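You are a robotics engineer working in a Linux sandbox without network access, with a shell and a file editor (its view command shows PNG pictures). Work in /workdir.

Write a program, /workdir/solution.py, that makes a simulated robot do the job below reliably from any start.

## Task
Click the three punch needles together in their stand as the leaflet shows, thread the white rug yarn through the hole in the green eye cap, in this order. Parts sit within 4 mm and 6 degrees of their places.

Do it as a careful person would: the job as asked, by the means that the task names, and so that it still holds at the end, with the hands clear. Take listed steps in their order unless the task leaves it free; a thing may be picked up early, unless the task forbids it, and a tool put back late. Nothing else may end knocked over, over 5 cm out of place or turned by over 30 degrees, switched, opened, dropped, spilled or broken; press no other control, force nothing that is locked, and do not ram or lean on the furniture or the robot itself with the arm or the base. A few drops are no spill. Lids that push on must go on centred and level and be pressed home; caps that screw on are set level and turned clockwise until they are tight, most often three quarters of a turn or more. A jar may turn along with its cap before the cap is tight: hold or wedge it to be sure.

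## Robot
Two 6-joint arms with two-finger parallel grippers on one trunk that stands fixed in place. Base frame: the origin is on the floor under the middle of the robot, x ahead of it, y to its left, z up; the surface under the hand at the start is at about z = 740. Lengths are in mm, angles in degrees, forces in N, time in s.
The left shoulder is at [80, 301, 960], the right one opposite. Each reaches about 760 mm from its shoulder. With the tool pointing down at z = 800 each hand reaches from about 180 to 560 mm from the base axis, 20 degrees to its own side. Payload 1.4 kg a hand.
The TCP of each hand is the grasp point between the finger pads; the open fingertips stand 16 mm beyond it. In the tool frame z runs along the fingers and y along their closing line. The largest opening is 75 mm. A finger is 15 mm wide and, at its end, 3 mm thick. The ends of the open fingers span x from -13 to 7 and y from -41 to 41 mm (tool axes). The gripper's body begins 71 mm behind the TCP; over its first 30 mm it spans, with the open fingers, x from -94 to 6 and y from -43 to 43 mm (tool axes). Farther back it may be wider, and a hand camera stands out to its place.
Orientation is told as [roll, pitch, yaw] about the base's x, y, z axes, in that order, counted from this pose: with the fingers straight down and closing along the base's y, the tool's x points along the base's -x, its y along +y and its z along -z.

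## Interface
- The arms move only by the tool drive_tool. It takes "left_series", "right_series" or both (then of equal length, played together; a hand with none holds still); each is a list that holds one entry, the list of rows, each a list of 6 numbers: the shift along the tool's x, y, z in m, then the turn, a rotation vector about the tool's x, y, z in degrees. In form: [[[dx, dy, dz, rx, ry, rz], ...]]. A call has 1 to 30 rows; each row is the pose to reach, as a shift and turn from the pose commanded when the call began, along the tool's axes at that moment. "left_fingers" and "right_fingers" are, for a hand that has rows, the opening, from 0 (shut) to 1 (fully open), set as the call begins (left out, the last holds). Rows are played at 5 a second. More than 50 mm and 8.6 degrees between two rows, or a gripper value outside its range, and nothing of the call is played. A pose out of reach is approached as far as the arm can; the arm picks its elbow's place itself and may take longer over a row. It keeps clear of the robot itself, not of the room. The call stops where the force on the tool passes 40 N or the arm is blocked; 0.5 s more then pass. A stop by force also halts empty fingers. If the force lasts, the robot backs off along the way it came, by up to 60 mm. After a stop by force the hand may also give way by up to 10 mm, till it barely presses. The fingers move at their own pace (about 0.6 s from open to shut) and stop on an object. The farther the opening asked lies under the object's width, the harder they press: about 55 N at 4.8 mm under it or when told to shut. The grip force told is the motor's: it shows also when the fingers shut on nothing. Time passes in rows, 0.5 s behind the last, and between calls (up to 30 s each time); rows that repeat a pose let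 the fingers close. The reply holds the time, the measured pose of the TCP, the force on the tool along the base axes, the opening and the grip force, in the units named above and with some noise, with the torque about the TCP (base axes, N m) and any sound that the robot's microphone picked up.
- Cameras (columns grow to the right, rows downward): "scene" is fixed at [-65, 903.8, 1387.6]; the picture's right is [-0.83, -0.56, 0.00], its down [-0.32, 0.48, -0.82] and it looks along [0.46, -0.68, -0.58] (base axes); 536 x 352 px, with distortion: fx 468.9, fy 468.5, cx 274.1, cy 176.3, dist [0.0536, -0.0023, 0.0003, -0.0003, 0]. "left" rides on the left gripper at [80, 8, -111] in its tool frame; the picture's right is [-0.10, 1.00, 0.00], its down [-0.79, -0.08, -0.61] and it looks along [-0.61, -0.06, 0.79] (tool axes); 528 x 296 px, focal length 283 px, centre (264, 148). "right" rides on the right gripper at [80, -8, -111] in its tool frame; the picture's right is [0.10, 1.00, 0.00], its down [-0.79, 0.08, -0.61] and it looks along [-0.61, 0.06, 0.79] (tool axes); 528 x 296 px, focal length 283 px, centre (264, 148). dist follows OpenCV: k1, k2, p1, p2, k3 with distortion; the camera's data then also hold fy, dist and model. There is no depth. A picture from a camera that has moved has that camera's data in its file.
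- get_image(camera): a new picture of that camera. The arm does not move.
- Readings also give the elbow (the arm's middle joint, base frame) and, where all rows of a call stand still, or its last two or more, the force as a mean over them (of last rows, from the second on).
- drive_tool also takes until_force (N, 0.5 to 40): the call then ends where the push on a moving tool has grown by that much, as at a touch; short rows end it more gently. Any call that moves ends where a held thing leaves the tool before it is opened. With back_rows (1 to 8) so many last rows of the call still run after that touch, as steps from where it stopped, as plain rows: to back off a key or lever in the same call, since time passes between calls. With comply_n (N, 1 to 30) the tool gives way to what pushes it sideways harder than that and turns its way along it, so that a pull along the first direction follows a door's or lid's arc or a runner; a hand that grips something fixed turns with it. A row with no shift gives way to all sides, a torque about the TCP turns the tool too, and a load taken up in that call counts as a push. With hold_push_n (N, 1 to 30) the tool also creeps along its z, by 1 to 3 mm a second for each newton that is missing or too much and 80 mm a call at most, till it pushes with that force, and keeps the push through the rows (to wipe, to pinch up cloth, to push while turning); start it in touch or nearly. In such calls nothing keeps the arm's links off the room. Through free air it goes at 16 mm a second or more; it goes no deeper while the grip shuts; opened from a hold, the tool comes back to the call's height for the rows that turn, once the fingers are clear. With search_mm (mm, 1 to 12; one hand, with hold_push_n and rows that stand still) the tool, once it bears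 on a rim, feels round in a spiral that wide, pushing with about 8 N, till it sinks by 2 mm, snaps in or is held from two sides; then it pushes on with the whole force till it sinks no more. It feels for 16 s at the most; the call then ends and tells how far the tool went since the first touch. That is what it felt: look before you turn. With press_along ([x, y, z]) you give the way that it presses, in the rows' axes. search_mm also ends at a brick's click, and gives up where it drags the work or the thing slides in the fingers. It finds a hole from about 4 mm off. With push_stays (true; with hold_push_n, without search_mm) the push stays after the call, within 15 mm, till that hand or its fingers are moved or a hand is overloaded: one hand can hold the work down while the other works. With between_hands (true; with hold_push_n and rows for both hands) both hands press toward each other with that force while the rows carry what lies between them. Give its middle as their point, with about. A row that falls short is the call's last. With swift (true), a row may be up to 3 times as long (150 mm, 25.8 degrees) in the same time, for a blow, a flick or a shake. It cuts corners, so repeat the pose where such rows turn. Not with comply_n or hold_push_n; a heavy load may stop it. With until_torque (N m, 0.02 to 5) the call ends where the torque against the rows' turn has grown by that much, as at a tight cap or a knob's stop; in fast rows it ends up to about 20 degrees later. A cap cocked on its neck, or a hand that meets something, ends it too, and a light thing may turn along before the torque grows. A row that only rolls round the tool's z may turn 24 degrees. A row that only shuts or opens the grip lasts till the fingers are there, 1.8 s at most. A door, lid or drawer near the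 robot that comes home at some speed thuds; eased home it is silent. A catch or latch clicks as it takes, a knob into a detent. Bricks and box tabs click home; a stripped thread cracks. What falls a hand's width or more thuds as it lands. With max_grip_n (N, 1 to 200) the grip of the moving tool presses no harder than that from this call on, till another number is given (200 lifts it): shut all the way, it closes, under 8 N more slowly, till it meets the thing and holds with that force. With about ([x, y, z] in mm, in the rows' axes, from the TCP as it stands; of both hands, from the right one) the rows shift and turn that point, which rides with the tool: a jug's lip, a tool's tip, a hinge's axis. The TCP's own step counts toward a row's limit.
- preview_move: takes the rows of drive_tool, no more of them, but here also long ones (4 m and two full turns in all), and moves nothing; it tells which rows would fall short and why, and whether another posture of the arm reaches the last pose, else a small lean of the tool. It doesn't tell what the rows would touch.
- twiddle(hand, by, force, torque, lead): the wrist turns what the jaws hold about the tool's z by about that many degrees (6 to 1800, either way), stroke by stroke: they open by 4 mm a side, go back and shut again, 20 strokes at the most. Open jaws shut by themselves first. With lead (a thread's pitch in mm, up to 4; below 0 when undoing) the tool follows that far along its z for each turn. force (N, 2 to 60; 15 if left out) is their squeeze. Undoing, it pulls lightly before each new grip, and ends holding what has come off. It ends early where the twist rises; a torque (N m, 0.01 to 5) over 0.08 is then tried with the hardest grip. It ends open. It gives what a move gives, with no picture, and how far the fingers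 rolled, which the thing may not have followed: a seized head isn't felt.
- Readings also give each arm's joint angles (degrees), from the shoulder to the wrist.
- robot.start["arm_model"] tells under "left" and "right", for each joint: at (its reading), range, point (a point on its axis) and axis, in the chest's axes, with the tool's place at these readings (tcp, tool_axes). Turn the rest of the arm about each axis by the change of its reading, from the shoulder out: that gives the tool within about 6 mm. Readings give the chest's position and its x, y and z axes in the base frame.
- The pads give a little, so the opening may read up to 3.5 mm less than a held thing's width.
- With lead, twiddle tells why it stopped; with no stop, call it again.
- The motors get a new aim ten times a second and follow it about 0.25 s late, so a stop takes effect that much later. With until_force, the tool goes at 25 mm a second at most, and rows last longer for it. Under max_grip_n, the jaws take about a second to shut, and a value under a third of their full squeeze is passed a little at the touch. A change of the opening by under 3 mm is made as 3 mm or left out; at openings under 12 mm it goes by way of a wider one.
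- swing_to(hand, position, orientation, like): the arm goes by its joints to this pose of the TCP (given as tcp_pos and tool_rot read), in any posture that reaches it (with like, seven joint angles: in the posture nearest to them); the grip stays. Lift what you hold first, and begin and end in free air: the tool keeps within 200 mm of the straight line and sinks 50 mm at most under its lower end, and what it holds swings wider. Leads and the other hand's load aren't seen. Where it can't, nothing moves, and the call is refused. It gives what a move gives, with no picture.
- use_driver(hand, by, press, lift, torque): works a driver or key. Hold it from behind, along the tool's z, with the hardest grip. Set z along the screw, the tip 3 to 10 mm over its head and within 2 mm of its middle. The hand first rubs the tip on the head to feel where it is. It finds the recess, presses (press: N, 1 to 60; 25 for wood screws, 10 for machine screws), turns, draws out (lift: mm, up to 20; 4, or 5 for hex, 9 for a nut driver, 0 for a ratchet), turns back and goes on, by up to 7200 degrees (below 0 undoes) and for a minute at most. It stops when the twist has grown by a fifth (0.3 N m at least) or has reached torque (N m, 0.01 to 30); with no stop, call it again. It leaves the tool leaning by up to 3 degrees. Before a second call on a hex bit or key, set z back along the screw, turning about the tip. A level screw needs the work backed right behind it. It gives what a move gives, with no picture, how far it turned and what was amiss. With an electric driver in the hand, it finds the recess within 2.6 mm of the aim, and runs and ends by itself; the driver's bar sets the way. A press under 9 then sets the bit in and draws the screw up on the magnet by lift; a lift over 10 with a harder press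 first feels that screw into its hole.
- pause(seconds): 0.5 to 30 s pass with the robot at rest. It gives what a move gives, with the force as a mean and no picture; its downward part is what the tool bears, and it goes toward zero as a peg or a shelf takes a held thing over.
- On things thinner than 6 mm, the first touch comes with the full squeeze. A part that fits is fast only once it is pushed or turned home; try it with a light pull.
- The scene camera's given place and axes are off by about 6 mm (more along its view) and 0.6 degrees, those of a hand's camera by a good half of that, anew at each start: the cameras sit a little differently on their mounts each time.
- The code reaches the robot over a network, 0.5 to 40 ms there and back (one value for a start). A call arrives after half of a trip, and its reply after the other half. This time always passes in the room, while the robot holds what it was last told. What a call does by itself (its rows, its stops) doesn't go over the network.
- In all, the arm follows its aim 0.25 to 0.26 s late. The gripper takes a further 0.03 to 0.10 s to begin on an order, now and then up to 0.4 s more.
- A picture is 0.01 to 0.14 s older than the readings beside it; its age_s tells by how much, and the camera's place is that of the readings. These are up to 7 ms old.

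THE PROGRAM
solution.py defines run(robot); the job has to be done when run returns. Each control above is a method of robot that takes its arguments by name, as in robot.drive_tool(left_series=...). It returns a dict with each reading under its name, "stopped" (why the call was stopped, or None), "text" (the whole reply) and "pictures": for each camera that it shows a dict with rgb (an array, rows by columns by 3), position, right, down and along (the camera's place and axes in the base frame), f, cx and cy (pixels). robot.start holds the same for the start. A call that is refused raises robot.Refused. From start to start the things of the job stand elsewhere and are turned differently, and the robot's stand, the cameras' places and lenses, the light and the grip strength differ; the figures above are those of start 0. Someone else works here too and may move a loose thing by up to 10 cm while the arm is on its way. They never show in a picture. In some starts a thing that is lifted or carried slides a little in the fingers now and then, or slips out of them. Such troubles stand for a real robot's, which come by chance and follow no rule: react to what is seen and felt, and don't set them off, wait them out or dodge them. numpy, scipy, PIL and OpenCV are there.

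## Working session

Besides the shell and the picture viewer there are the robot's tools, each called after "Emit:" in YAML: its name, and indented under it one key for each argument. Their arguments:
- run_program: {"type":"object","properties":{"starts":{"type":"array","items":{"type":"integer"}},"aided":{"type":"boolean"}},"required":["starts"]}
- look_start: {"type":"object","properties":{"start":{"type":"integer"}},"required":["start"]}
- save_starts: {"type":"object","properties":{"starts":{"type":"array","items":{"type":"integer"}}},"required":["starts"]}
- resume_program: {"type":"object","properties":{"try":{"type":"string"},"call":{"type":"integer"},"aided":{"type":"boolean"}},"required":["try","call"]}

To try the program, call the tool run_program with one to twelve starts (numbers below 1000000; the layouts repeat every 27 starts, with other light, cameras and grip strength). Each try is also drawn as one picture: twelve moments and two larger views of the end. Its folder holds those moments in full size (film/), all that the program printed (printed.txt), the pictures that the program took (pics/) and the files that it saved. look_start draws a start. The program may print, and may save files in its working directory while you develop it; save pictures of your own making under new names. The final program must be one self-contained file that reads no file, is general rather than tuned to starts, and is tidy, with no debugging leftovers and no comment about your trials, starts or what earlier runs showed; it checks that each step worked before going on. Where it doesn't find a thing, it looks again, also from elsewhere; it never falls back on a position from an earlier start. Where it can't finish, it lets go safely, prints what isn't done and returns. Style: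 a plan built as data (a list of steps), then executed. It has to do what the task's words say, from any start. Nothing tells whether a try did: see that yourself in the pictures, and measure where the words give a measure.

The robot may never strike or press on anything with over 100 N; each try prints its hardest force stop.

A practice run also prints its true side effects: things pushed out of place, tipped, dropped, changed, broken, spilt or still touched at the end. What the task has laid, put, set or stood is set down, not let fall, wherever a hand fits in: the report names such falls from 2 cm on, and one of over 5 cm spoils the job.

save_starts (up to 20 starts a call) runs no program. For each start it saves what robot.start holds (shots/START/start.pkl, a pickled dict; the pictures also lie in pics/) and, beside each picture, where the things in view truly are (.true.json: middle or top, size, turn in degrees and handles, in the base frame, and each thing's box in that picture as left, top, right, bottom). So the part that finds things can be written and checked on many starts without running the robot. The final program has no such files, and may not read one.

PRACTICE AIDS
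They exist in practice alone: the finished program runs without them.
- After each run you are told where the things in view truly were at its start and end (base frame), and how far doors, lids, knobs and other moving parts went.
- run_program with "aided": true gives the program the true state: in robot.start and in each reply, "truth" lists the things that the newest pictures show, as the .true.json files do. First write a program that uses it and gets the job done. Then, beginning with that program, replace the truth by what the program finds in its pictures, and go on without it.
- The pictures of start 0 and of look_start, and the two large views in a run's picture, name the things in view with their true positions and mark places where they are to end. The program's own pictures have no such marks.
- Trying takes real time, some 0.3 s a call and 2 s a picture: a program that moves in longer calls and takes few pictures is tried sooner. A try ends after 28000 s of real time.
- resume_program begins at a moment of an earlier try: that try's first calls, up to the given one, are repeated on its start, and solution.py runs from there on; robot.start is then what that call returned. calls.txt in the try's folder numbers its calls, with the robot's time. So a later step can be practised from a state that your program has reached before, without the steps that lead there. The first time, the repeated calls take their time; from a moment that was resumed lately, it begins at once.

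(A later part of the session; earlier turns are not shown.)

```bash
cd /workdir && cat src/p7_cell.py src/p8_a_furniture.py
```

```text
# ---------------------------------------------------------------- the work place: arms, cameras and what is known

PARK = np.array([-55.0, -10, 110, 70, 90, 0])
UNSURVEYED = [Box(at(700, 200, TABLE), np.array([1100, 1600, 170])),
              Box(pose(about(1, -54), [740, 200, 873]), np.array([440, 800, 60])),
              Box(at(900, 200, 880), np.array([300, 800, 280]))]


class Cell:
    def __init__(self, robot):
        self.robot = robot
        first = {name: Picture(data, name) for name, data in robot.start["pictures"].items()}
        self.belief = Belief(first["scene"].told, {})
        self.arms = {hand: Arm(robot, hand, self.belief) for hand in HANDS}
        self.told_mounts = {hand: inverse(self.arms[hand].told) @ first[hand].told for hand in HANDS}
        self.belief.mounts.update(self.told_mounts)
        self.furniture = {"unsurveyed": UNSURVEYED}
        self.rng = np.random.default_rng(0)

    @property
    def postures(self):
        return {hand: arm.q for hand, arm in self.arms.items()}

    def known(self):
        return [name for name in THINGS if name in self.belief.frames]

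    def place(self, name):
        return self.belief.place(name, self.postures)

    def parent(self, name):
        return self.belief.frames[name][0]

    def held_by(self, hand):
        return [name for name in self.known() if self.parent(name) == hand]

    def borne_by(self, name):
        return [other for other in self.known() if self.parent(other) == name]

    def thing(self, name):
        """A thing with those of its features that the parts put together leave in sight."""
        thing = THINGS[name]
        if name == "stand":
            filled = [PARTS[point].colour for point in self.borne_by(name)]
            return replace(thing, drums=[drum for drum in thing.drums if drum.kind == "disc" or drum.colour not in filled])
        if thing.kind == "point" and self.place(name)[2, 2] > 0.9:
            drums = [replace(drum, slants=(40, 180)) for drum in thing.drums]
            drums += [Drum(thing.colour, 7, 7, 7.4, "disc", slants=(0, 40)), Drum("bright", 17, 17, 2.8, "disc", slants=(0, 55))]
            return replace(thing, drums=[] if self.borne_by(name) else drums[-1:] if self.parent(name) == "stand" else drums)
        return thing

    def shapes(self, skip=()):
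        """The things and the furniture, as obstacles."""
        things = [THINGS[name].shape(self.place(name)) for name in self.known() if name not in skip]
        return things + [shape for name, shapes in self.furniture.items() if name not in skip for shape in shapes]

    def arm_shapes(self, hand):
        arm = self.arms[hand]
        return arm_shapes(hand, arm.q, arm.tool, arm.gap)

    def obstacles(self, hand, skip=(), alone=False):
        return self.shapes([*skip, *self.held_by(hand)]) + ([] if alone else self.arm_shapes(OTHER[hand]))

    def hand_balls(self, hand):
        """The gripper and what it holds."""
        balls = [gripper_balls(hand, self.arms[hand].gap)]
        balls += [part_balls(THINGS[name], self.belief.relative(name)) for name in self.held_by(hand)]
        return np.vstack(balls)

    def rooms(self, hand, q, obstacles, balls, reach):
        """How far each ball of the hand and the arm stays from the table, the trunk and the obstacles."""
        links, radii = link_balls(hand, q)
        points = np.concatenate([carry(self.belief.tool(hand, q), balls[:, :3]), links], -2)
        radii = np.concatenate([balls[:, 3], radii])
        rooms = np.minimum(clearance(points, radii, obstacles, reach), points[..., 2] - radii - TABLE)
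        rooms[..., -1] = np.minimum(rooms[..., -1], 2 * body_room(hand, q, balls))
        return rooms

    def room(self, hand, q, obstacles, balls=None, reach=40.0):
        return self.rooms(hand, q, obstacles, self.hand_balls(hand) if balls is None else balls, reach).min(-1)

    def route(self, hand, goal, margin=22.0):
        """Postures that lead an arm to goal by straight joint moves, or None."""
        arm, obstacles, balls = self.arms[hand], self.obstacles(hand), self.hand_balls(hand)
        ends = np.array([arm.q, goal])
        tight = self.room(hand, ends, obstacles, balls)

        def free(a, b):
            way = np.linspace(a, b, 4 + int(np.abs(a - b) @ [0.5, 0.5, 0.4, 0.25, 0.2, 0.1]))
            gone = np.abs(way[:, None] - ends) @ [1, 1, 0.8, 0.5, 0.4, 0.2]
            needed = np.minimum(margin, (np.minimum(0.8 * tight, tight) - 0.5 + 0.7 * gone).min(-1))
            return np.all(self.room(hand, way, obstacles, balls, margin + 1) >= needed)

        if free(*ends):
            return [goal]
        tools = self.belief.tool(hand, ends)
        lifts = self.rng.uniform([-120, -60, 30], [30, 60, 220], (30, 1, 3))
        mixed = ends[0] + self.rng.uniform(-0.1, 1.1, (120, 6)) * (ends[1] - ends[0])
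        extra = np.vstack([arm.joints_for(shifted(tools, lifts)).reshape(-1, 6),
                           mixed + self.rng.normal([0, -20, 0, 5, 0, 0], [8, 18, 20, 20, 12, 10], (120, 6))])
        extra = extra[joint_room(extra) > 2]
        nodes = np.vstack([ends, extra[self.room(hand, extra, obstacles, balls, margin + 6) > margin + 5]])
        costs, checked = norm((nodes[:, None] - nodes) * [1, 1, 1, 0.7, 0.6, 0.4]) + 8, set()
        for _ in range(150):
            previous = dijkstra(costs, indices=0, return_predecessors=True)[1]
            if previous[1] < 0:
                break
            chain = [1]
            while chain[0] != 0:
                chain.insert(0, previous[chain[0]])
            for a, b in zip(chain, chain[1:]):
                if (a, b) not in checked and not free(nodes[a], nodes[b]):
                    costs[a, b] = costs[b, a] = 0
                    break
                checked.add((a, b))
            else:
                return list(nodes[chain[1:]])
        return None

    def go(self, hand, goal, pace=32.0):
        """Take an arm to a posture round everything that is known."""
        if np.abs(goal - self.arms[hand].q).max() < 0.5:
            return
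        stations = self.route(hand, goal) or self.route(hand, goal, 10.0)
        if stations is None:
            raise Trouble(f"no free way for the {hand} arm")
        self.arms[hand].swing(stations, pace)

    def park(self, hand):
        if np.abs(self.arms[hand].q - PARK).max() > 3:
            self.go(hand, PARK)

    def snap(self, camera):
        picture = Picture(self.robot.get_image(camera=camera)["pictures"][camera], camera)
        if camera in HANDS:
            self.arms[camera].sharpen(picture.told @ inverse(self.told_mounts[camera]))
            picture.gap = self.arms[camera].gap
        picture.postures = self.postures
        self.situate(picture)
        return picture

    def situate(self, picture):
        picture.place = self.belief.camera(picture)
        if picture.camera in HANDS:
            picture.screens = gripper_screens(self.belief.mounts[picture.camera], picture.gap)

    def viewpoints(self, hand, targets, distances, slants, count=1500, margin=25.0):
        """Random free postures in which a hand's camera has a target in the clear upper middle of its view."""
        draw = self.rng.uniform
        slant = np.radians(draw(*slants, count))[:, None]
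        ways = heading(draw(0, 360, count)) * np.sin(slant) - UP * np.cos(slant)
        aims = np.atleast_2d(targets)[self.rng.integers(len(np.atleast_2d(targets)), size=count)]
        cameras = pose(frame_along(ways) @ about(2, draw(0, 360, count)) @ about(0, -11),
                       aims - ways * draw(*distances, count)[:, None])
        q = self.arms[hand].joints_for(cameras @ inverse(self.belief.mounts[hand]))
        q = q[joint_room(q) > 6]
        q = q[self.room(hand, q, self.obstacles(hand), reach=margin + 1) > margin]
        return q, self.belief.tool(hand, q) @ self.belief.mounts[hand]

    def sight(self, picture, name, doubt, shapes):
        """Look for a thing's outline in a picture near where it is believed to be."""
        thing, guess = self.thing(name), self.belief.place(name, picture.postures)
        distance = norm(picture.local(pos(guess)))
        width = np.clip(2 + 2.5 * math.sqrt(np.trace(doubt[:3, :3]) / 2) * picture.f[0] / distance, 3, 8)
        floor = np.diag(np.square([0.7, 0.7, 0.7, 0.7, 0.7, 0.7]))
        place, (edges,) = fit_outline(lambda place, span: [thing.trace(picture, place, span, shapes)], guess,
                                      np.linalg.inv(3 * doubt + floor), (width, max(width / 2, 2.5), 2))
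        return Sighting(edges, place)

    def sightings(self, picture, names=None):
        """What a picture confirms of the known things, and which it should show but does not."""
        known = self.known()
        places = {name: self.belief.place(name, picture.postures) for name in known}
        names = [name for name in names or known if self.thing(name).drums
                 and picture.shows(carry(places[name], THINGS[name].middles()), -15).any()
                 and norm(picture.local(pos(places[name]))) < 650]
        found, missed, other_hand = {}, [], OTHER[picture.camera]
        fixed = self.furniture.get("point block", []) + arm_shapes(
            other_hand, picture.postures[other_hand], self.belief.place(other_hand, picture.postures), self.arms[other_hand].gap)
        for name, doubt in self.belief.doubts(picture, names).items():
            shapes = [THINGS[other].shape(places[other]) for other in known if other != name]
            sighting = self.sight(picture, name, doubt, shapes + fixed)
            r = sighting.residuals(inverse(picture.place) @ places[name])
            surprise = r @ np.linalg.solve(sighting.root @ doubt @ sighting.root.T + np.eye(6), r)
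            if sighting.hits >= max(10, 0.45 * sighting.looked) and surprise < 40:
                found[name] = sighting
            elif sighting.looked >= 20:
                missed.append(name)
        return found, missed

    def look(self, hand):
        """Take a picture and learn from it; it keeps the names of what it found and missed."""
        picture = self.snap(hand)
        picture.found, picture.missed = self.sightings(picture)
        self.belief.absorb([(picture, picture.found)])
        return picture
# ---------------------------------------------------------------- the furniture, seen in plan

PLAN_STEP, PLAN_CORNER = 2.5, np.array([180.0, -520.0])
PLAN = np.stack(np.meshgrid(np.arange(PLAN_CORNER[0], 960, PLAN_STEP), np.arange(PLAN_CORNER[1], 760, PLAN_STEP)), -1)
REST_SIZE, PEG_TOP, PEG_SPACING = np.array([160.0, 60.0, 10.0]), 21.0, 50.0
LEAFLET_WIDTH, LEAFLET_LENGTH, LEAFLET_LEAN = 420.0, 328.0, 36.0


def plan_points(height):
    return np.concatenate([PLAN, np.full(PLAN.shape[:2] + (1,), height)], -1)


def in_plan(picture, image, height, shapes=()):
    """An image of a picture laid onto a level, and how much each cell of it counts."""
    points = plan_points(height)
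    coarse = points[1::3, 1::3]
    seen = picture.shows(coarse, 3)
    seen[seen] = ~hidden_by(shapes, pos(picture.place), coarse[seen])
    way = pos(picture.place) - coarse
    weight = cv2.erode(seen.astype(np.float32), np.ones((3, 3))) * np.clip(350 * way[..., 2] / norm(way) ** 2, 0, 1) ** 3
    return lookup(image, picture.project(points)), cv2.resize(weight.astype(np.float32), PLAN.shape[1::-1])


def paleness(picture):
    """From 0 for wood to 1 for what is white or grey."""
    rgb = cv2.GaussianBlur(picture.rgb, (0, 0), 1.0)
    warmth = (rgb[..., 0] - rgb[..., 2]) / (rgb.max(-1) + 25)
    wood = np.percentile(warmth[rgb.max(-1) > 90], 80)
    return np.clip(2.2 - 3 * warmth / max(wood, 0.25), 0, 1) * np.clip(rgb.max(-1) / 30 - 2, 0, 1)


def pale_plan(pictures, height):
    """From -1 where some picture shows wood to 1 where all show something pale; 0 where none shows anything."""
    total = weights = 0
    for picture in pictures:
        pale, weight = in_plan(picture, paleness(picture), height)
        weight = weight * (2.5 - 1.5 * pale)
        total, weights = total + weight * (2 * pale - 1), weights + weight
    return total / (weights + 0.02)


def edge_plan(pictures, height, shapes):
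    """Where the pictures agree on edges at a level, by their doubled angle, and on dark dots."""
    total = weights = 0
    for picture in pictures:
        shade, weight = in_plan(picture, np.log(picture.rgb[..., 1] + 15), height, shapes)
        gx, gy = (cv2.Sobel(shade, cv2.CV_32F, k, 1 - k, scale=1 / 4) for k in (1, 0))
        power = gx**2 + gy**2 + 0.15**2
        dots = np.clip(cv2.morphologyEx(shade, cv2.MORPH_BLACKHAT, np.ones((5, 5))), 0, 1)
        total = total + weight[..., None] * np.dstack([(gx**2 - gy**2) / power, 2 * gx * gy / power, dots])
        weights = weights + weight[..., None]
    return cv2.GaussianBlur(total / (weights + 0.15), (0, 0), 0.7)


def polish(score, start, sizes, rng):
    """Climb from start to better values by random steps; score rates many values at once."""
    best = np.array(start, float)
    for scale in (1, 0.7, 0.5, 0.3, 0.2):
        trials = best + rng.normal(size=(40, len(best))) * sizes * scale * (np.arange(40) > 0)[:, None]
        scores = score(trials)
        best = trials[scores.argmax()]
    return best, scores.max()


def match_plan(maps, points, weights, yaws, rng, allowed=True):
    """The level pose at which a pattern of points, with weights(yaw) for each map, fits best, and its score."""
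    reach = int(norm(points).max() / PLAN_STEP) + 2
    best = (-math.inf,)
    for yaw in yaws:
        kernel = np.zeros((2 * reach + 1, 2 * reach + 1, maps.shape[2]), np.float32)
        columns, rows = np.round(points @ about(2, yaw)[:2, :2].T / PLAN_STEP).astype(int).T + reach
        np.add.at(kernel, (rows, columns), weights(yaw))
        fit = sum(cv2.filter2D(maps[..., k], -1, kernel[..., k], borderType=cv2.BORDER_CONSTANT)
                  for k in range(maps.shape[2])) * allowed
        best = max(best, (fit.max(), *PLAN.reshape(-1, 2)[fit.argmax()], yaw))

    def score(trials):
        spots = points @ np.swapaxes(about(2, trials[:, 2])[:, :2, :2], 1, 2) + trials[:, None, :2]
        values = lookup(maps, (spots - PLAN_CORNER) / PLAN_STEP).reshape(len(trials), len(points), -1)
        return np.sum(values * weights(best[3]), (1, 2))

    (x, y, yaw), fit = polish(score, best[1:], [2, 2, 1.5], rng)
    return pose(about(2, yaw), [x, y, TABLE]), fit


def spot_leaflet(pictures, rng):
    """The middle of the leaflet's foot, with x pointing behind it: pale inside its corners, wood outside."""
    across, back = (grid.ravel() for grid in np.meshgrid(np.arange(-235.0, 236, 5), np.arange(-27.5, 30, 5)))
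    inside = (back > 0) & (np.abs(across) < LEAFLET_WIDTH / 2)
    weight = np.where(inside, 1, -1) * np.where(np.abs(np.abs(across) - LEAFLET_WIDTH / 2) < 26, 3, 1) / (8 + np.abs(back))
    return match_plan(pale_plan(pictures, TABLE)[..., None], np.column_stack([back, across]),
                      lambda yaw: weight[:, None] / np.abs(weight).sum(), range(-60, 61, 3), rng, PLAN[..., 0] > 450)


def leaflet_shapes(foot):
    sheet = foot @ pose(about(1, LEAFLET_LEAN), np.zeros(3))
    return [Box(sheet @ at(15, 0, LEAFLET_LENGTH / 2), np.array([36, LEAFLET_WIDTH + 16, LEAFLET_LENGTH + 12])),
            Box(foot @ at(120, 0, 0), np.array([220, LEAFLET_WIDTH + 16, 40]))]


def spot_board(pictures, size, dotted, shapes, rng):
    """A wooden board by the edges of its top and the row of dots on it."""
    sides = [(np.linspace(-length / 2, length / 2, int(length / 3)), side * width / 2, k)
             for k, (length, width) in enumerate((size[:2], size[1::-1])) for side in (-1, 1)]
    rim = np.array([((a, b), (b, a))[k] + (90 * (1 - k),) for run, b, k in sides for a in run])
    dots = np.array([(x, 0) for x in (-PEG_SPACING, 0, PEG_SPACING)])

    def weights(yaw):
        edges = heading(2 * (rim[:, 2] + yaw)) * (1 + (rim[:, 2:] == 0))
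        return np.vstack([edges / np.sum(norm(edges)), np.tile([0, 0, dotted / 3], (3, 1))])

    allowed = np.min([shape.distance(plan_points(TABLE + 5)) for shape in shapes], 0) > 15
    maps = edge_plan(pictures, TABLE + size[2], shapes)
    return match_plan(maps, np.vstack([rim[:, :2], dots]), weights, range(0, 180, 3), rng, allowed)


def spot_skein(pictures, shapes):
    """A box round the thickest pale patch that stands on the table."""
    pale = np.minimum(pale_plan(pictures, TABLE + 35), pale_plan(pictures, TABLE + 50)) > 0
    pale &= np.min([shape.distance(plan_points(TABLE + 35)) for shape in shapes], 0) > 12
    count, labels, stats, _ = cv2.connectedComponentsWithStats(cv2.morphologyEx(pale.astype(np.uint8), cv2.MORPH_OPEN, np.ones((9, 9))))
    floor = pale_plan(pictures, TABLE)
    best, score = None, 0
    for k in range(1, count):
        if 3000 < stats[k, 4] * PLAN_STEP**2 < 25000:
            grown = [cv2.dilate((labels == k).astype(np.uint8), np.ones((n, n))) > 0 for n in (13, 25)]
            wood = np.mean(floor[grown[1] & ~grown[0]] < -0.3)
            if wood > max(score, 0.35):
                best, score = k, wood
    if best is None:
        return None
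    (x, y), (length, width), yaw = cv2.minAreaRect(PLAN[labels == best].astype(np.float32))
    return Box(pose(about(2, yaw), [x, y, TABLE + 36]), np.array([length + 12, width + 12, 76]))


def spot_furniture(cell, pictures):
    """Find what the arms must keep off; what is not made out stays out of the list."""
    furniture, solid = {}, [STAND.shape(cell.place("stand"))]
    foot, fit = spot_leaflet(pictures, cell.rng)
    furniture["leaflet"] = leaflet_shapes(foot)
    solid += furniture["leaflet"]
    skein = spot_skein(pictures, solid)
    if skein:
        furniture["skein"] = [skein]
        solid.append(skein)
    place, fit2 = spot_board(pictures, BLOCK_SIZE, 1.0, solid, cell.rng)
    furniture["point block"] = [Box(place @ at(z=BLOCK_SIZE[2] / 2), BLOCK_SIZE + [2, 2, 0])]
    solid += furniture["point block"]
    place, fit3 = spot_board(pictures, REST_SIZE, 0.0, solid, cell.rng)
    furniture["handle rest"] = [Box(place @ at(z=REST_SIZE[2] / 2), REST_SIZE + [2, 2, 0])]
    furniture["handle rest"] += [Rod(carry(place, [x, 0, 0]), carry(place, [x, 0, PEG_TOP - 5]), 6)
                                 for x in (-PEG_SPACING, 0, PEG_SPACING)]
    cell.fits = fit, fit2, fit3
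    return furniture
```

```bash
cd /workdir && cat src/p8_survey.py src/p9_grasps.py
```

```text
# ---------------------------------------------------------------- surveying the table

WORK_AREA = np.array(list(itertools.product(np.arange(230.0, 800, 30), np.arange(-430.0, 700, 30), [TABLE])))
MIDDLE = np.array([450.0, 180, STAND_TOP])


def view_worth(cameras, points):
    """How well each camera pose would show each point, from 0 to 1."""
    local = carry(inverse(cameras), points)
    across, down = (np.moveaxis(local[..., :2] / np.maximum(local[..., 2:], 1), -1, 0))
    clear = (np.abs(across) < 0.88) & (down > -0.48) & (down < np.clip(0.6 * np.abs(across) - 0.15, 0, 0.4))
    steep = (pos(cameras)[:, None, 2] - points[:, 2]) / norm(local)
    return clear * np.clip(380 / norm(local), 0, 1) ** 2 * np.clip(2.2 * steep - 0.9, 0, 1)


def sweep(cell, hand, points, wants, count, distances=(300, 430)):
    """Take pictures from the postures that best show the wanted points; wants is used up as they are seen."""
    q, cameras = cell.viewpoints(hand, points, distances, (0, 45), 5000)
    worth, chosen = view_worth(cameras, points), []
    for _ in range(count):
        apart = [np.minimum(1, 0.3 + norm(q[:, 3:] - q[k, 3:]) / 90) * (norm(pos(cameras) - pos(cameras[k])) > 60)
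                 for k in chosen]
        chosen.append(np.argmax(worth @ wants * np.min(apart + [np.ones(len(q))], 0)))
        wants *= 1 - 0.7 * worth[chosen[-1]]
    pictures = []
    while chosen:
        nearest = min(chosen, key=lambda k: norm(q[k] - cell.arms[hand].q))
        chosen.remove(nearest)
        cell.go(hand, q[nearest])
        pictures.append(cell.snap(hand))
    return pictures


def fit_mount(pictures, guess):
    """Where a camera sits on its gripper, from the outline of the fingers."""
    told = [picture.place for picture in pictures]
    for picture in pictures:
        picture.place, picture.screens = np.eye(4), []
    seams = {round(picture.gap): finger_seam(picture.gap) for picture in pictures}

    def trace(place, span):
        return [Edges(picture, place, [seams[round(picture.gap)]], span) for picture in pictures]

    tool, _ = fit_outline(trace, inverse(guess), information(3, 3, 4, 0.4, 0.4, 0.4) * len(pictures) / 2,
                          (14, 10, 6, 4, 2.5, 2))
    for picture, place in zip(pictures, told):
        picture.place = place
    return inverse(tool)


def spot_stand(picture):
    """The stand's sighting in a picture that shows all three rings, however far off the camera's place is."""
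    rings, eye, best = [], pos(picture.place), None
    for colour in COLOURS:
        spots = [(picture.on_level(centre, STAND_TOP), area) for centre, area in picture.blobs(colour)]
        rings.append([spot for spot, area in spots if 300 < true_area(picture, spot, area) < 1500])
    for red, blue, green in itertools.product(*rings):
        if abs(norm(green - red) - 150) < 35 and norm((red + green) / 2 - blue) < 12:
            middle = eye + (blue - eye) * 150 / norm(green - red)
            guess = pose(about(2, bearing(green - red)), middle) @ at(y=-HOLES["blue"][1])
            place, (edges,) = fit_outline(lambda place, span: [STAND.trace(picture, place, span)], guess,
                                          information(10, 10, 15, 5, 5, 5), (6, 5, 3, 2))
            sighting = Sighting(edges, place)
            if sighting.hits > max(70, 0.6 * sighting.looked) and (best is None or sighting.hits > best.hits):
                best = sighting
    return best


def true_area(picture, spot, pixels):
    """The area square to the line of sight of so many pixels at a spot."""
    local = picture.local(spot)
    return pixels * local[2] ** 3 / norm(local) / picture.f[0] ** 2


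def level(place, height):
    """The upright pose nearest to a place, at a height."""
    return pose(about(2, bearing(rot(place)[:, 0])), [*pos(place)[:2], height])


def resting_poses(part):
    """The ways a part may stand, lie or lean on the table or hang on the point block."""
    tilts = {"point": (90, 76, 106), "handle": (93, 82, 103), "cap": (90, 135)}[part.kind]
    axes = [heading(h) * math.sin(math.radians(t)) + UP * math.cos(math.radians(t))
            for t in tilts for h in range(0, 360, 12 if part.kind != "cap" else 30)]
    poses = pose(frame_along(np.array(axes)), np.zeros(3))
    poses[:, 2, 3] = TABLE - part.lowest(poses)
    heights = [-part.stages[0, 0]] + [BLOCK_SIZE[2] + 7] * (part.kind == "point")
    return np.array([*(at(z=TABLE + height) for height in heights), *poses])


def colour_match(part, places, pictures):
    """For each place, the matching less the mismatching area of the part's colours, and the area in view."""
    gain, area, views = np.zeros(len(places)), np.zeros(len(places)), 1e-9
    for picture in pictures:
        weight = min(1, 350 / norm(picture.local(pos(places[0])))) ** 2
        views += weight
        for drum in part.drums:
            points, areas = drum.patches()
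            points, areas = carry(places, points), areas @ np.swapaxes(rot(places), -1, -2)
            facing = np.maximum(np.sum(areas * unit(pos(picture.place) - points), -1), 0) * weight
            facing *= picture.shows(points[0].mean(0))
            gain += np.sum(facing * (picture.sample(drum.colour, points) - (0.2 if drum.colour == "grey" else 0.4)), -1)
            area += facing.sum(-1)
    return gain / views, area / views


def best_pose(part, picture, pixel, pictures, rng):
    """The resting pose of a part behind a pixel that best explains the colours, with its gain and area."""
    places = resting_poses(part)
    places[:, :3, 3] = picture.on_level(np.tile(pixel, (len(places), 1)), places[:, 2, 3])
    gain, area = colour_match(part, places, pictures)
    if part.kind == "cap":
        gain[1:] -= 40
    results = []
    for k in np.argsort(-gain)[:1 if part.kind == "cap" else 3]:
        place = places[k]
        for size in (1, 0.6, 0.35):
            jitter = rng.normal(size=(30, 3)) * size * (np.arange(30) > 0)[:, None]
            trials = pose(about(2, 6 * jitter[:, 2]) @ rot(place), pos(place) + jitter * [2.5, 2.5, 0])
            gains, areas = colour_match(part, trials, pictures)
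            place = trials[gains.argmax()]
        results.append((gains.max() - 40 * (part.kind == "cap" and k > 0), areas[gains.argmax()], place))
    return max(results, key=lambda result: result[0])


def spot_parts(cell, pictures, names):
    """Search the pictures for loose parts; gives the place of each that is found."""
    taken = [name for name in cell.known() if name not in names]
    shapes = [THINGS[name].shape(cell.place(name)) for name in taken] + cell.furniture.get("point block", [])
    found = {}
    for colour in {PARTS[name].colour for name in names}:
        own = [THINGS[name].shape(cell.place(name)) for name in taken if THINGS[name].colour in (colour, "")]
        blobs = [(area, picture, centre) for picture in pictures for centre, area in picture.blobs(colour)]
        tried, offers = [], []
        for area, picture, centre in sorted(blobs, key=lambda blob: -blob[0]):
            spots = picture.on_level(np.tile(centre, (4, 1)), TABLE + np.array([9.0, 20, 34, 47]))
            if (not 90 < true_area(picture, spots[0], area) < 900 or norm(spots[0] - pos(picture.place)) > 750
                    or any(norm(spots - spot).min() < 9 for spot in tried) or any(s.distance(spots).min() < 3 for s in own)):
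                continue
            views = [[view for view in pictures if view.shows(spot, 6)
                      and not hidden_by(shapes, pos(view.place), spot[None])[0]] for spot in spots]
            around = np.array([(0, 0, 0), *(4 * heading(np.arange(0, 360, 60)))])
            support = [np.mean([view.sample(colour, spot + around).max() for view in seen] or [0])
                       for spot, seen in zip(spots, views)]
            if max(support) < 0.55:
                continue
            k = int(np.argmax(np.array(support) - [0, 0.05, 0.1, 0.1]))
            tried.append(spots[k])
            near = sorted(views[k], key=lambda view: norm(view.local(spots[k])))[:5]
            fits = {kind: best_pose(PARTS[f"{colour} {kind}"], picture, centre, near, cell.rng) for kind in KINDS}
            for kind, (gain, seen_area, guess) in fits.items():
                if f"{colour} {kind}" in names and gain > 0.75 * max(fit[0] for fit in fits.values()) and gain > 0.12 * seen_area:
                    place, share = refine_part(PARTS[f"{colour} {kind}"], guess, near, shapes)
                    offers.append((share + gain / seen_area, f"{colour} {kind}", place, share))
        for _, name, place, share in sorted(offers, key=lambda offer: -offer[0]):
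            apart = all(norm(pos(place) - pos(other)) > 10 for other in found.values())
            if name not in found and share > 0.45 and apart:
                found[name] = place
    return found


def refine_part(part, guess, pictures, shapes):
    """Fit a part's outline in several pictures; gives its place and the share of its outline that is seen."""
    place, traced = fit_outline(lambda place, span: [part.trace(view, place, span, shapes) for view in pictures],
                                guess, information(3, 3, 3, 5, 5, 1), (4, 3, 2))
    return place, sum(edges.hits(place) for edges in traced) / max(20, sum(edges.looked for edges in traced))


def resting(part, place, tolerance=3.0):
    """A place set onto the table where it nearly lies flat there, with the spread of its errors."""
    axis = rot(place)[:, 2]
    tilt = 0 if part.kind == "cap" else {"point": 90, "handle": 92.5}[part.kind]
    if abs(angle_between(axis, UP) - tilt) < (12 if part.kind == "cap" else 5):
        flat = pose(frame_along(heading(bearing(axis)) * math.sin(math.radians(tilt)) + UP * math.cos(math.radians(tilt))),
                    [*pos(place)[:2], TABLE + {"point": 8, "handle": 13, "cap": 6.5}[part.kind]])
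        if abs(flat[2, 3] - place[2, 3]) < tolerance:
            return flat, (3, 3, 0.05, 0.05, 0.05, 0.01) if part.kind == "cap" else (3, 0.1, 3, 0.4, 4, 0.01)
    return pose(frame_along(axis), pos(place)), (3, 3, 3, 4, 4, 0.01)


def calibrate(cell, pictures):
    """Find the stand and the parts in the survey's pictures, and with them the errors of the arms."""
    belief = cell.belief
    for hand in HANDS:
        belief.mounts[hand] = fit_mount([picture for picture in pictures if picture.camera == hand], belief.mounts[hand])
    for picture in pictures:
        cell.situate(picture)
    fresh = belief.mean.copy(), belief.cov.copy()
    views = [(picture, {"stand": sighting}) for picture in pictures if (sighting := spot_stand(picture))]
    stand = level(views[0][0].place @ views[0][1]["stand"].relative, STAND_TOP)
    belief.put("stand", stand, (60, 60, 0.2, 0.1, 0.1, 15))
    belief.absorb(views, 1.5, 6)
    for _ in range(2):
        for picture in pictures:
            cell.situate(picture)
        for name, place in spot_parts(cell, pictures, list(PARTS)).items():
            belief.put(name, *resting(PARTS[name], place, 5))
        views = [(picture, cell.sightings(picture)[0]) for picture in pictures]
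        size = len(fresh[0])
        belief.mean[:size], belief.cov[:size, :], belief.cov[:, :size] = fresh[0], 0, 0
        belief.cov[:size, :size] = fresh[1]
        belief.put("stand", level(cell.place("stand"), STAND_TOP), (20, 20, 0.2, 0.1, 0.1, 5))
        for name in set(cell.known()) & set(PARTS):
            belief.loosen(name, np.where(np.diag(belief.cov)[belief.slots[name]] > 4, 8, 0))
        belief.absorb(views, 1.2, 6)
    return views


def take_survey(cell):
    for hand in HANDS:
        cell.park(hand)
    x, y, _ = WORK_AREA.T
    wants = np.where((x < 740) & (y > -320) & (y < 640), 1, 0.3)
    pictures = []
    for hand in HANDS:
        wants = np.maximum(wants, 1.5 * (norm((WORK_AREA - MIDDLE)[:, :2]) < 160))
        for opening, count in ((FULL_GAP, 2), (0, 5 if hand == "left" else 4)):
            cell.arms[hand].set_fingers(opening)
            pictures += sweep(cell, hand, WORK_AREA, wants, count)
        cell.park(hand)
    return pictures
# ---------------------------------------------------------------- choosing how to take a part

FINGER_TIP = np.array([[5.6, 0, 15], [-8.1, 0, 15]])
HOVER = 50.0


@dataclass
class Grip:
    """How a kind of part is held."""
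    width: float
    opening: float
    pad: tuple  # where its axis crosses the finger pads, in the tool frame
    middle: float  # the place on its axis that is held
    floor: float  # the fingertips stay above this place on its axis
    pitches: tuple  # angles between the fingers and its downward axis


GRIPS = {"point": Grip(15.5, 34, (0, 0, 10.5), 0, -5, (-65, -60, -55, -50, -45, -30, -15, 0, 15, 30, 50, 55, 60, 65)),
         "handle": Grip(19.6, 44, (-1.5, 0, 8), 1.5, -30, (-90, -80, -70, -60, -52, -30, 0, 30, 52, 60, 70, 80, 90)),
         "cap": Grip(24, 44, (-1.3, 0, 10), 0, -4.4, (-60, -50, -40, -30, -20, -10, 0, 10, 20, 30, 40, 50))}
PRESS_GRIPS = {"handle": Grip(10, 30, (-1.3, 0, 12), 41.5, 38.5, (-30, -20, -10, 0, 10, 20, 30)),
               "cap": replace(GRIPS["cap"], pitches=(-30, -20, -10, 0, 10, 20, 30))}
SEATED = {"point": 7, "handle": 52, "cap": 44.5}  # height of a part's origin over that of what it sits on


def hold_for(grip, pitch):
    """A part's pose in the tool frame when it is held at a pitch."""
    R = about(1, 180 + pitch)
    along = max(grip.middle, grip.floor - ((FINGER_TIP - grip.pad) @ R[:, 2]).min())
    return pose(R, grip.pad - along * R[:, 2])


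def support_of(name):
    part = PARTS[name]
    return {"point": "stand", "handle": f"{part.colour} point", "cap": f"{part.colour} handle"}[part.kind]


def seat_on_support(name):
    part = PARTS[name]
    return at(*(HOLES[part.colour] if part.kind == "point" else (0, 0)), SEATED[part.kind])


def ease(cell, hand, tools, opening, skip, firm=()):
    """From 0 (impossible) to 1, how easily an arm comes straight down to each tool pose; and its postures over them."""
    q = cell.arms[hand].joints_for(shifted(tools, np.array([0, HOVER / 2, HOVER])[:, None, None] * UP))
    score = np.clip(joint_room(q).min(0) / 16 - 0.1, 0, 1) * (np.abs(q[0] - q[2]).max(-1) < 40)
    balls = gripper_balls(hand, opening)
    wanted = np.concatenate([np.clip(2.4 - 0.08 * balls[:, 2], 1.2, 10), np.full(12, 20)])
    solid = [THINGS[name].shape(cell.place(name)) for name in firm]
    loose = cell.obstacles(hand, [*skip, *firm], alone=True)
    for level in q:
        live = score > 0
        if live.any():
            rooms = cell.rooms(hand, level[live], solid, balls, 21) / wanted
            score[live] = np.minimum(score[live], 1.4 * rooms.min(-1) - 0.4)
        live = score > 0
        if live.any():
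            links, radii = link_balls(hand, level[live])
            points = np.concatenate([carry(cell.belief.tool(hand, level[live]), balls[:, :3]), links], -2)
            rooms = clearance(points, np.concatenate([balls[:, 3], radii]), loose, 26) / (wanted + 5)
            score[live] = np.minimum(score[live], rooms.min(-1) + 0.1)
    return np.maximum(score, 0), q[2]


@dataclass
class Grasp:
    hand: str
    pitch: float
    roll: float  # of the hand round the part's axis
    score: float


def seat_options(cell, hand, name, hold, rolls):
    seat = cell.place(support_of(name)) @ seat_on_support(name)
    return ease(cell, hand, rolled(seat, rolls) @ inverse(hold), GRIPS[PARTS[name].kind].opening, [name], ["stand"])


def pick_options(cell, hand, name, place, hold, rolls):
    tools = rolled(place, rolls) @ inverse(hold)
    score, q = ease(cell, hand, tools, GRIPS[PARTS[name].kind].opening, [name])
    return score * np.clip(1 - 2 * np.abs(tools[:, 2, 1]), 0, 1), q


def plan_grasps(cell, name, hands=HANDS):
    """The grasps that serve both to pick a part up and to seat it, the best first."""
    kind, place, grasps = PARTS[name].kind, cell.place(name), []
    rolls = np.arange(0.0, 360, 10)
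    for hand, pitch in itertools.product(hands, GRIPS[kind].pitches):
        hold = hold_for(GRIPS[kind], pitch)
        picks = pick_options(cell, hand, name, place, hold, rolls)[0]
        if picks.max() > 0:
            seats = seat_options(cell, hand, name, hold, rolls)[0]
            seats = np.maximum(seats, np.roll(seats, 18)) if kind == "cap" else seats.max()
            scores = np.minimum(picks, seats) + 0.2 * picks * seats
            grasps += [Grasp(hand, pitch, roll, score) for roll, score in zip(rolls, scores) if score > 0]
    return sorted(grasps, key=lambda grasp: -grasp.score)
```

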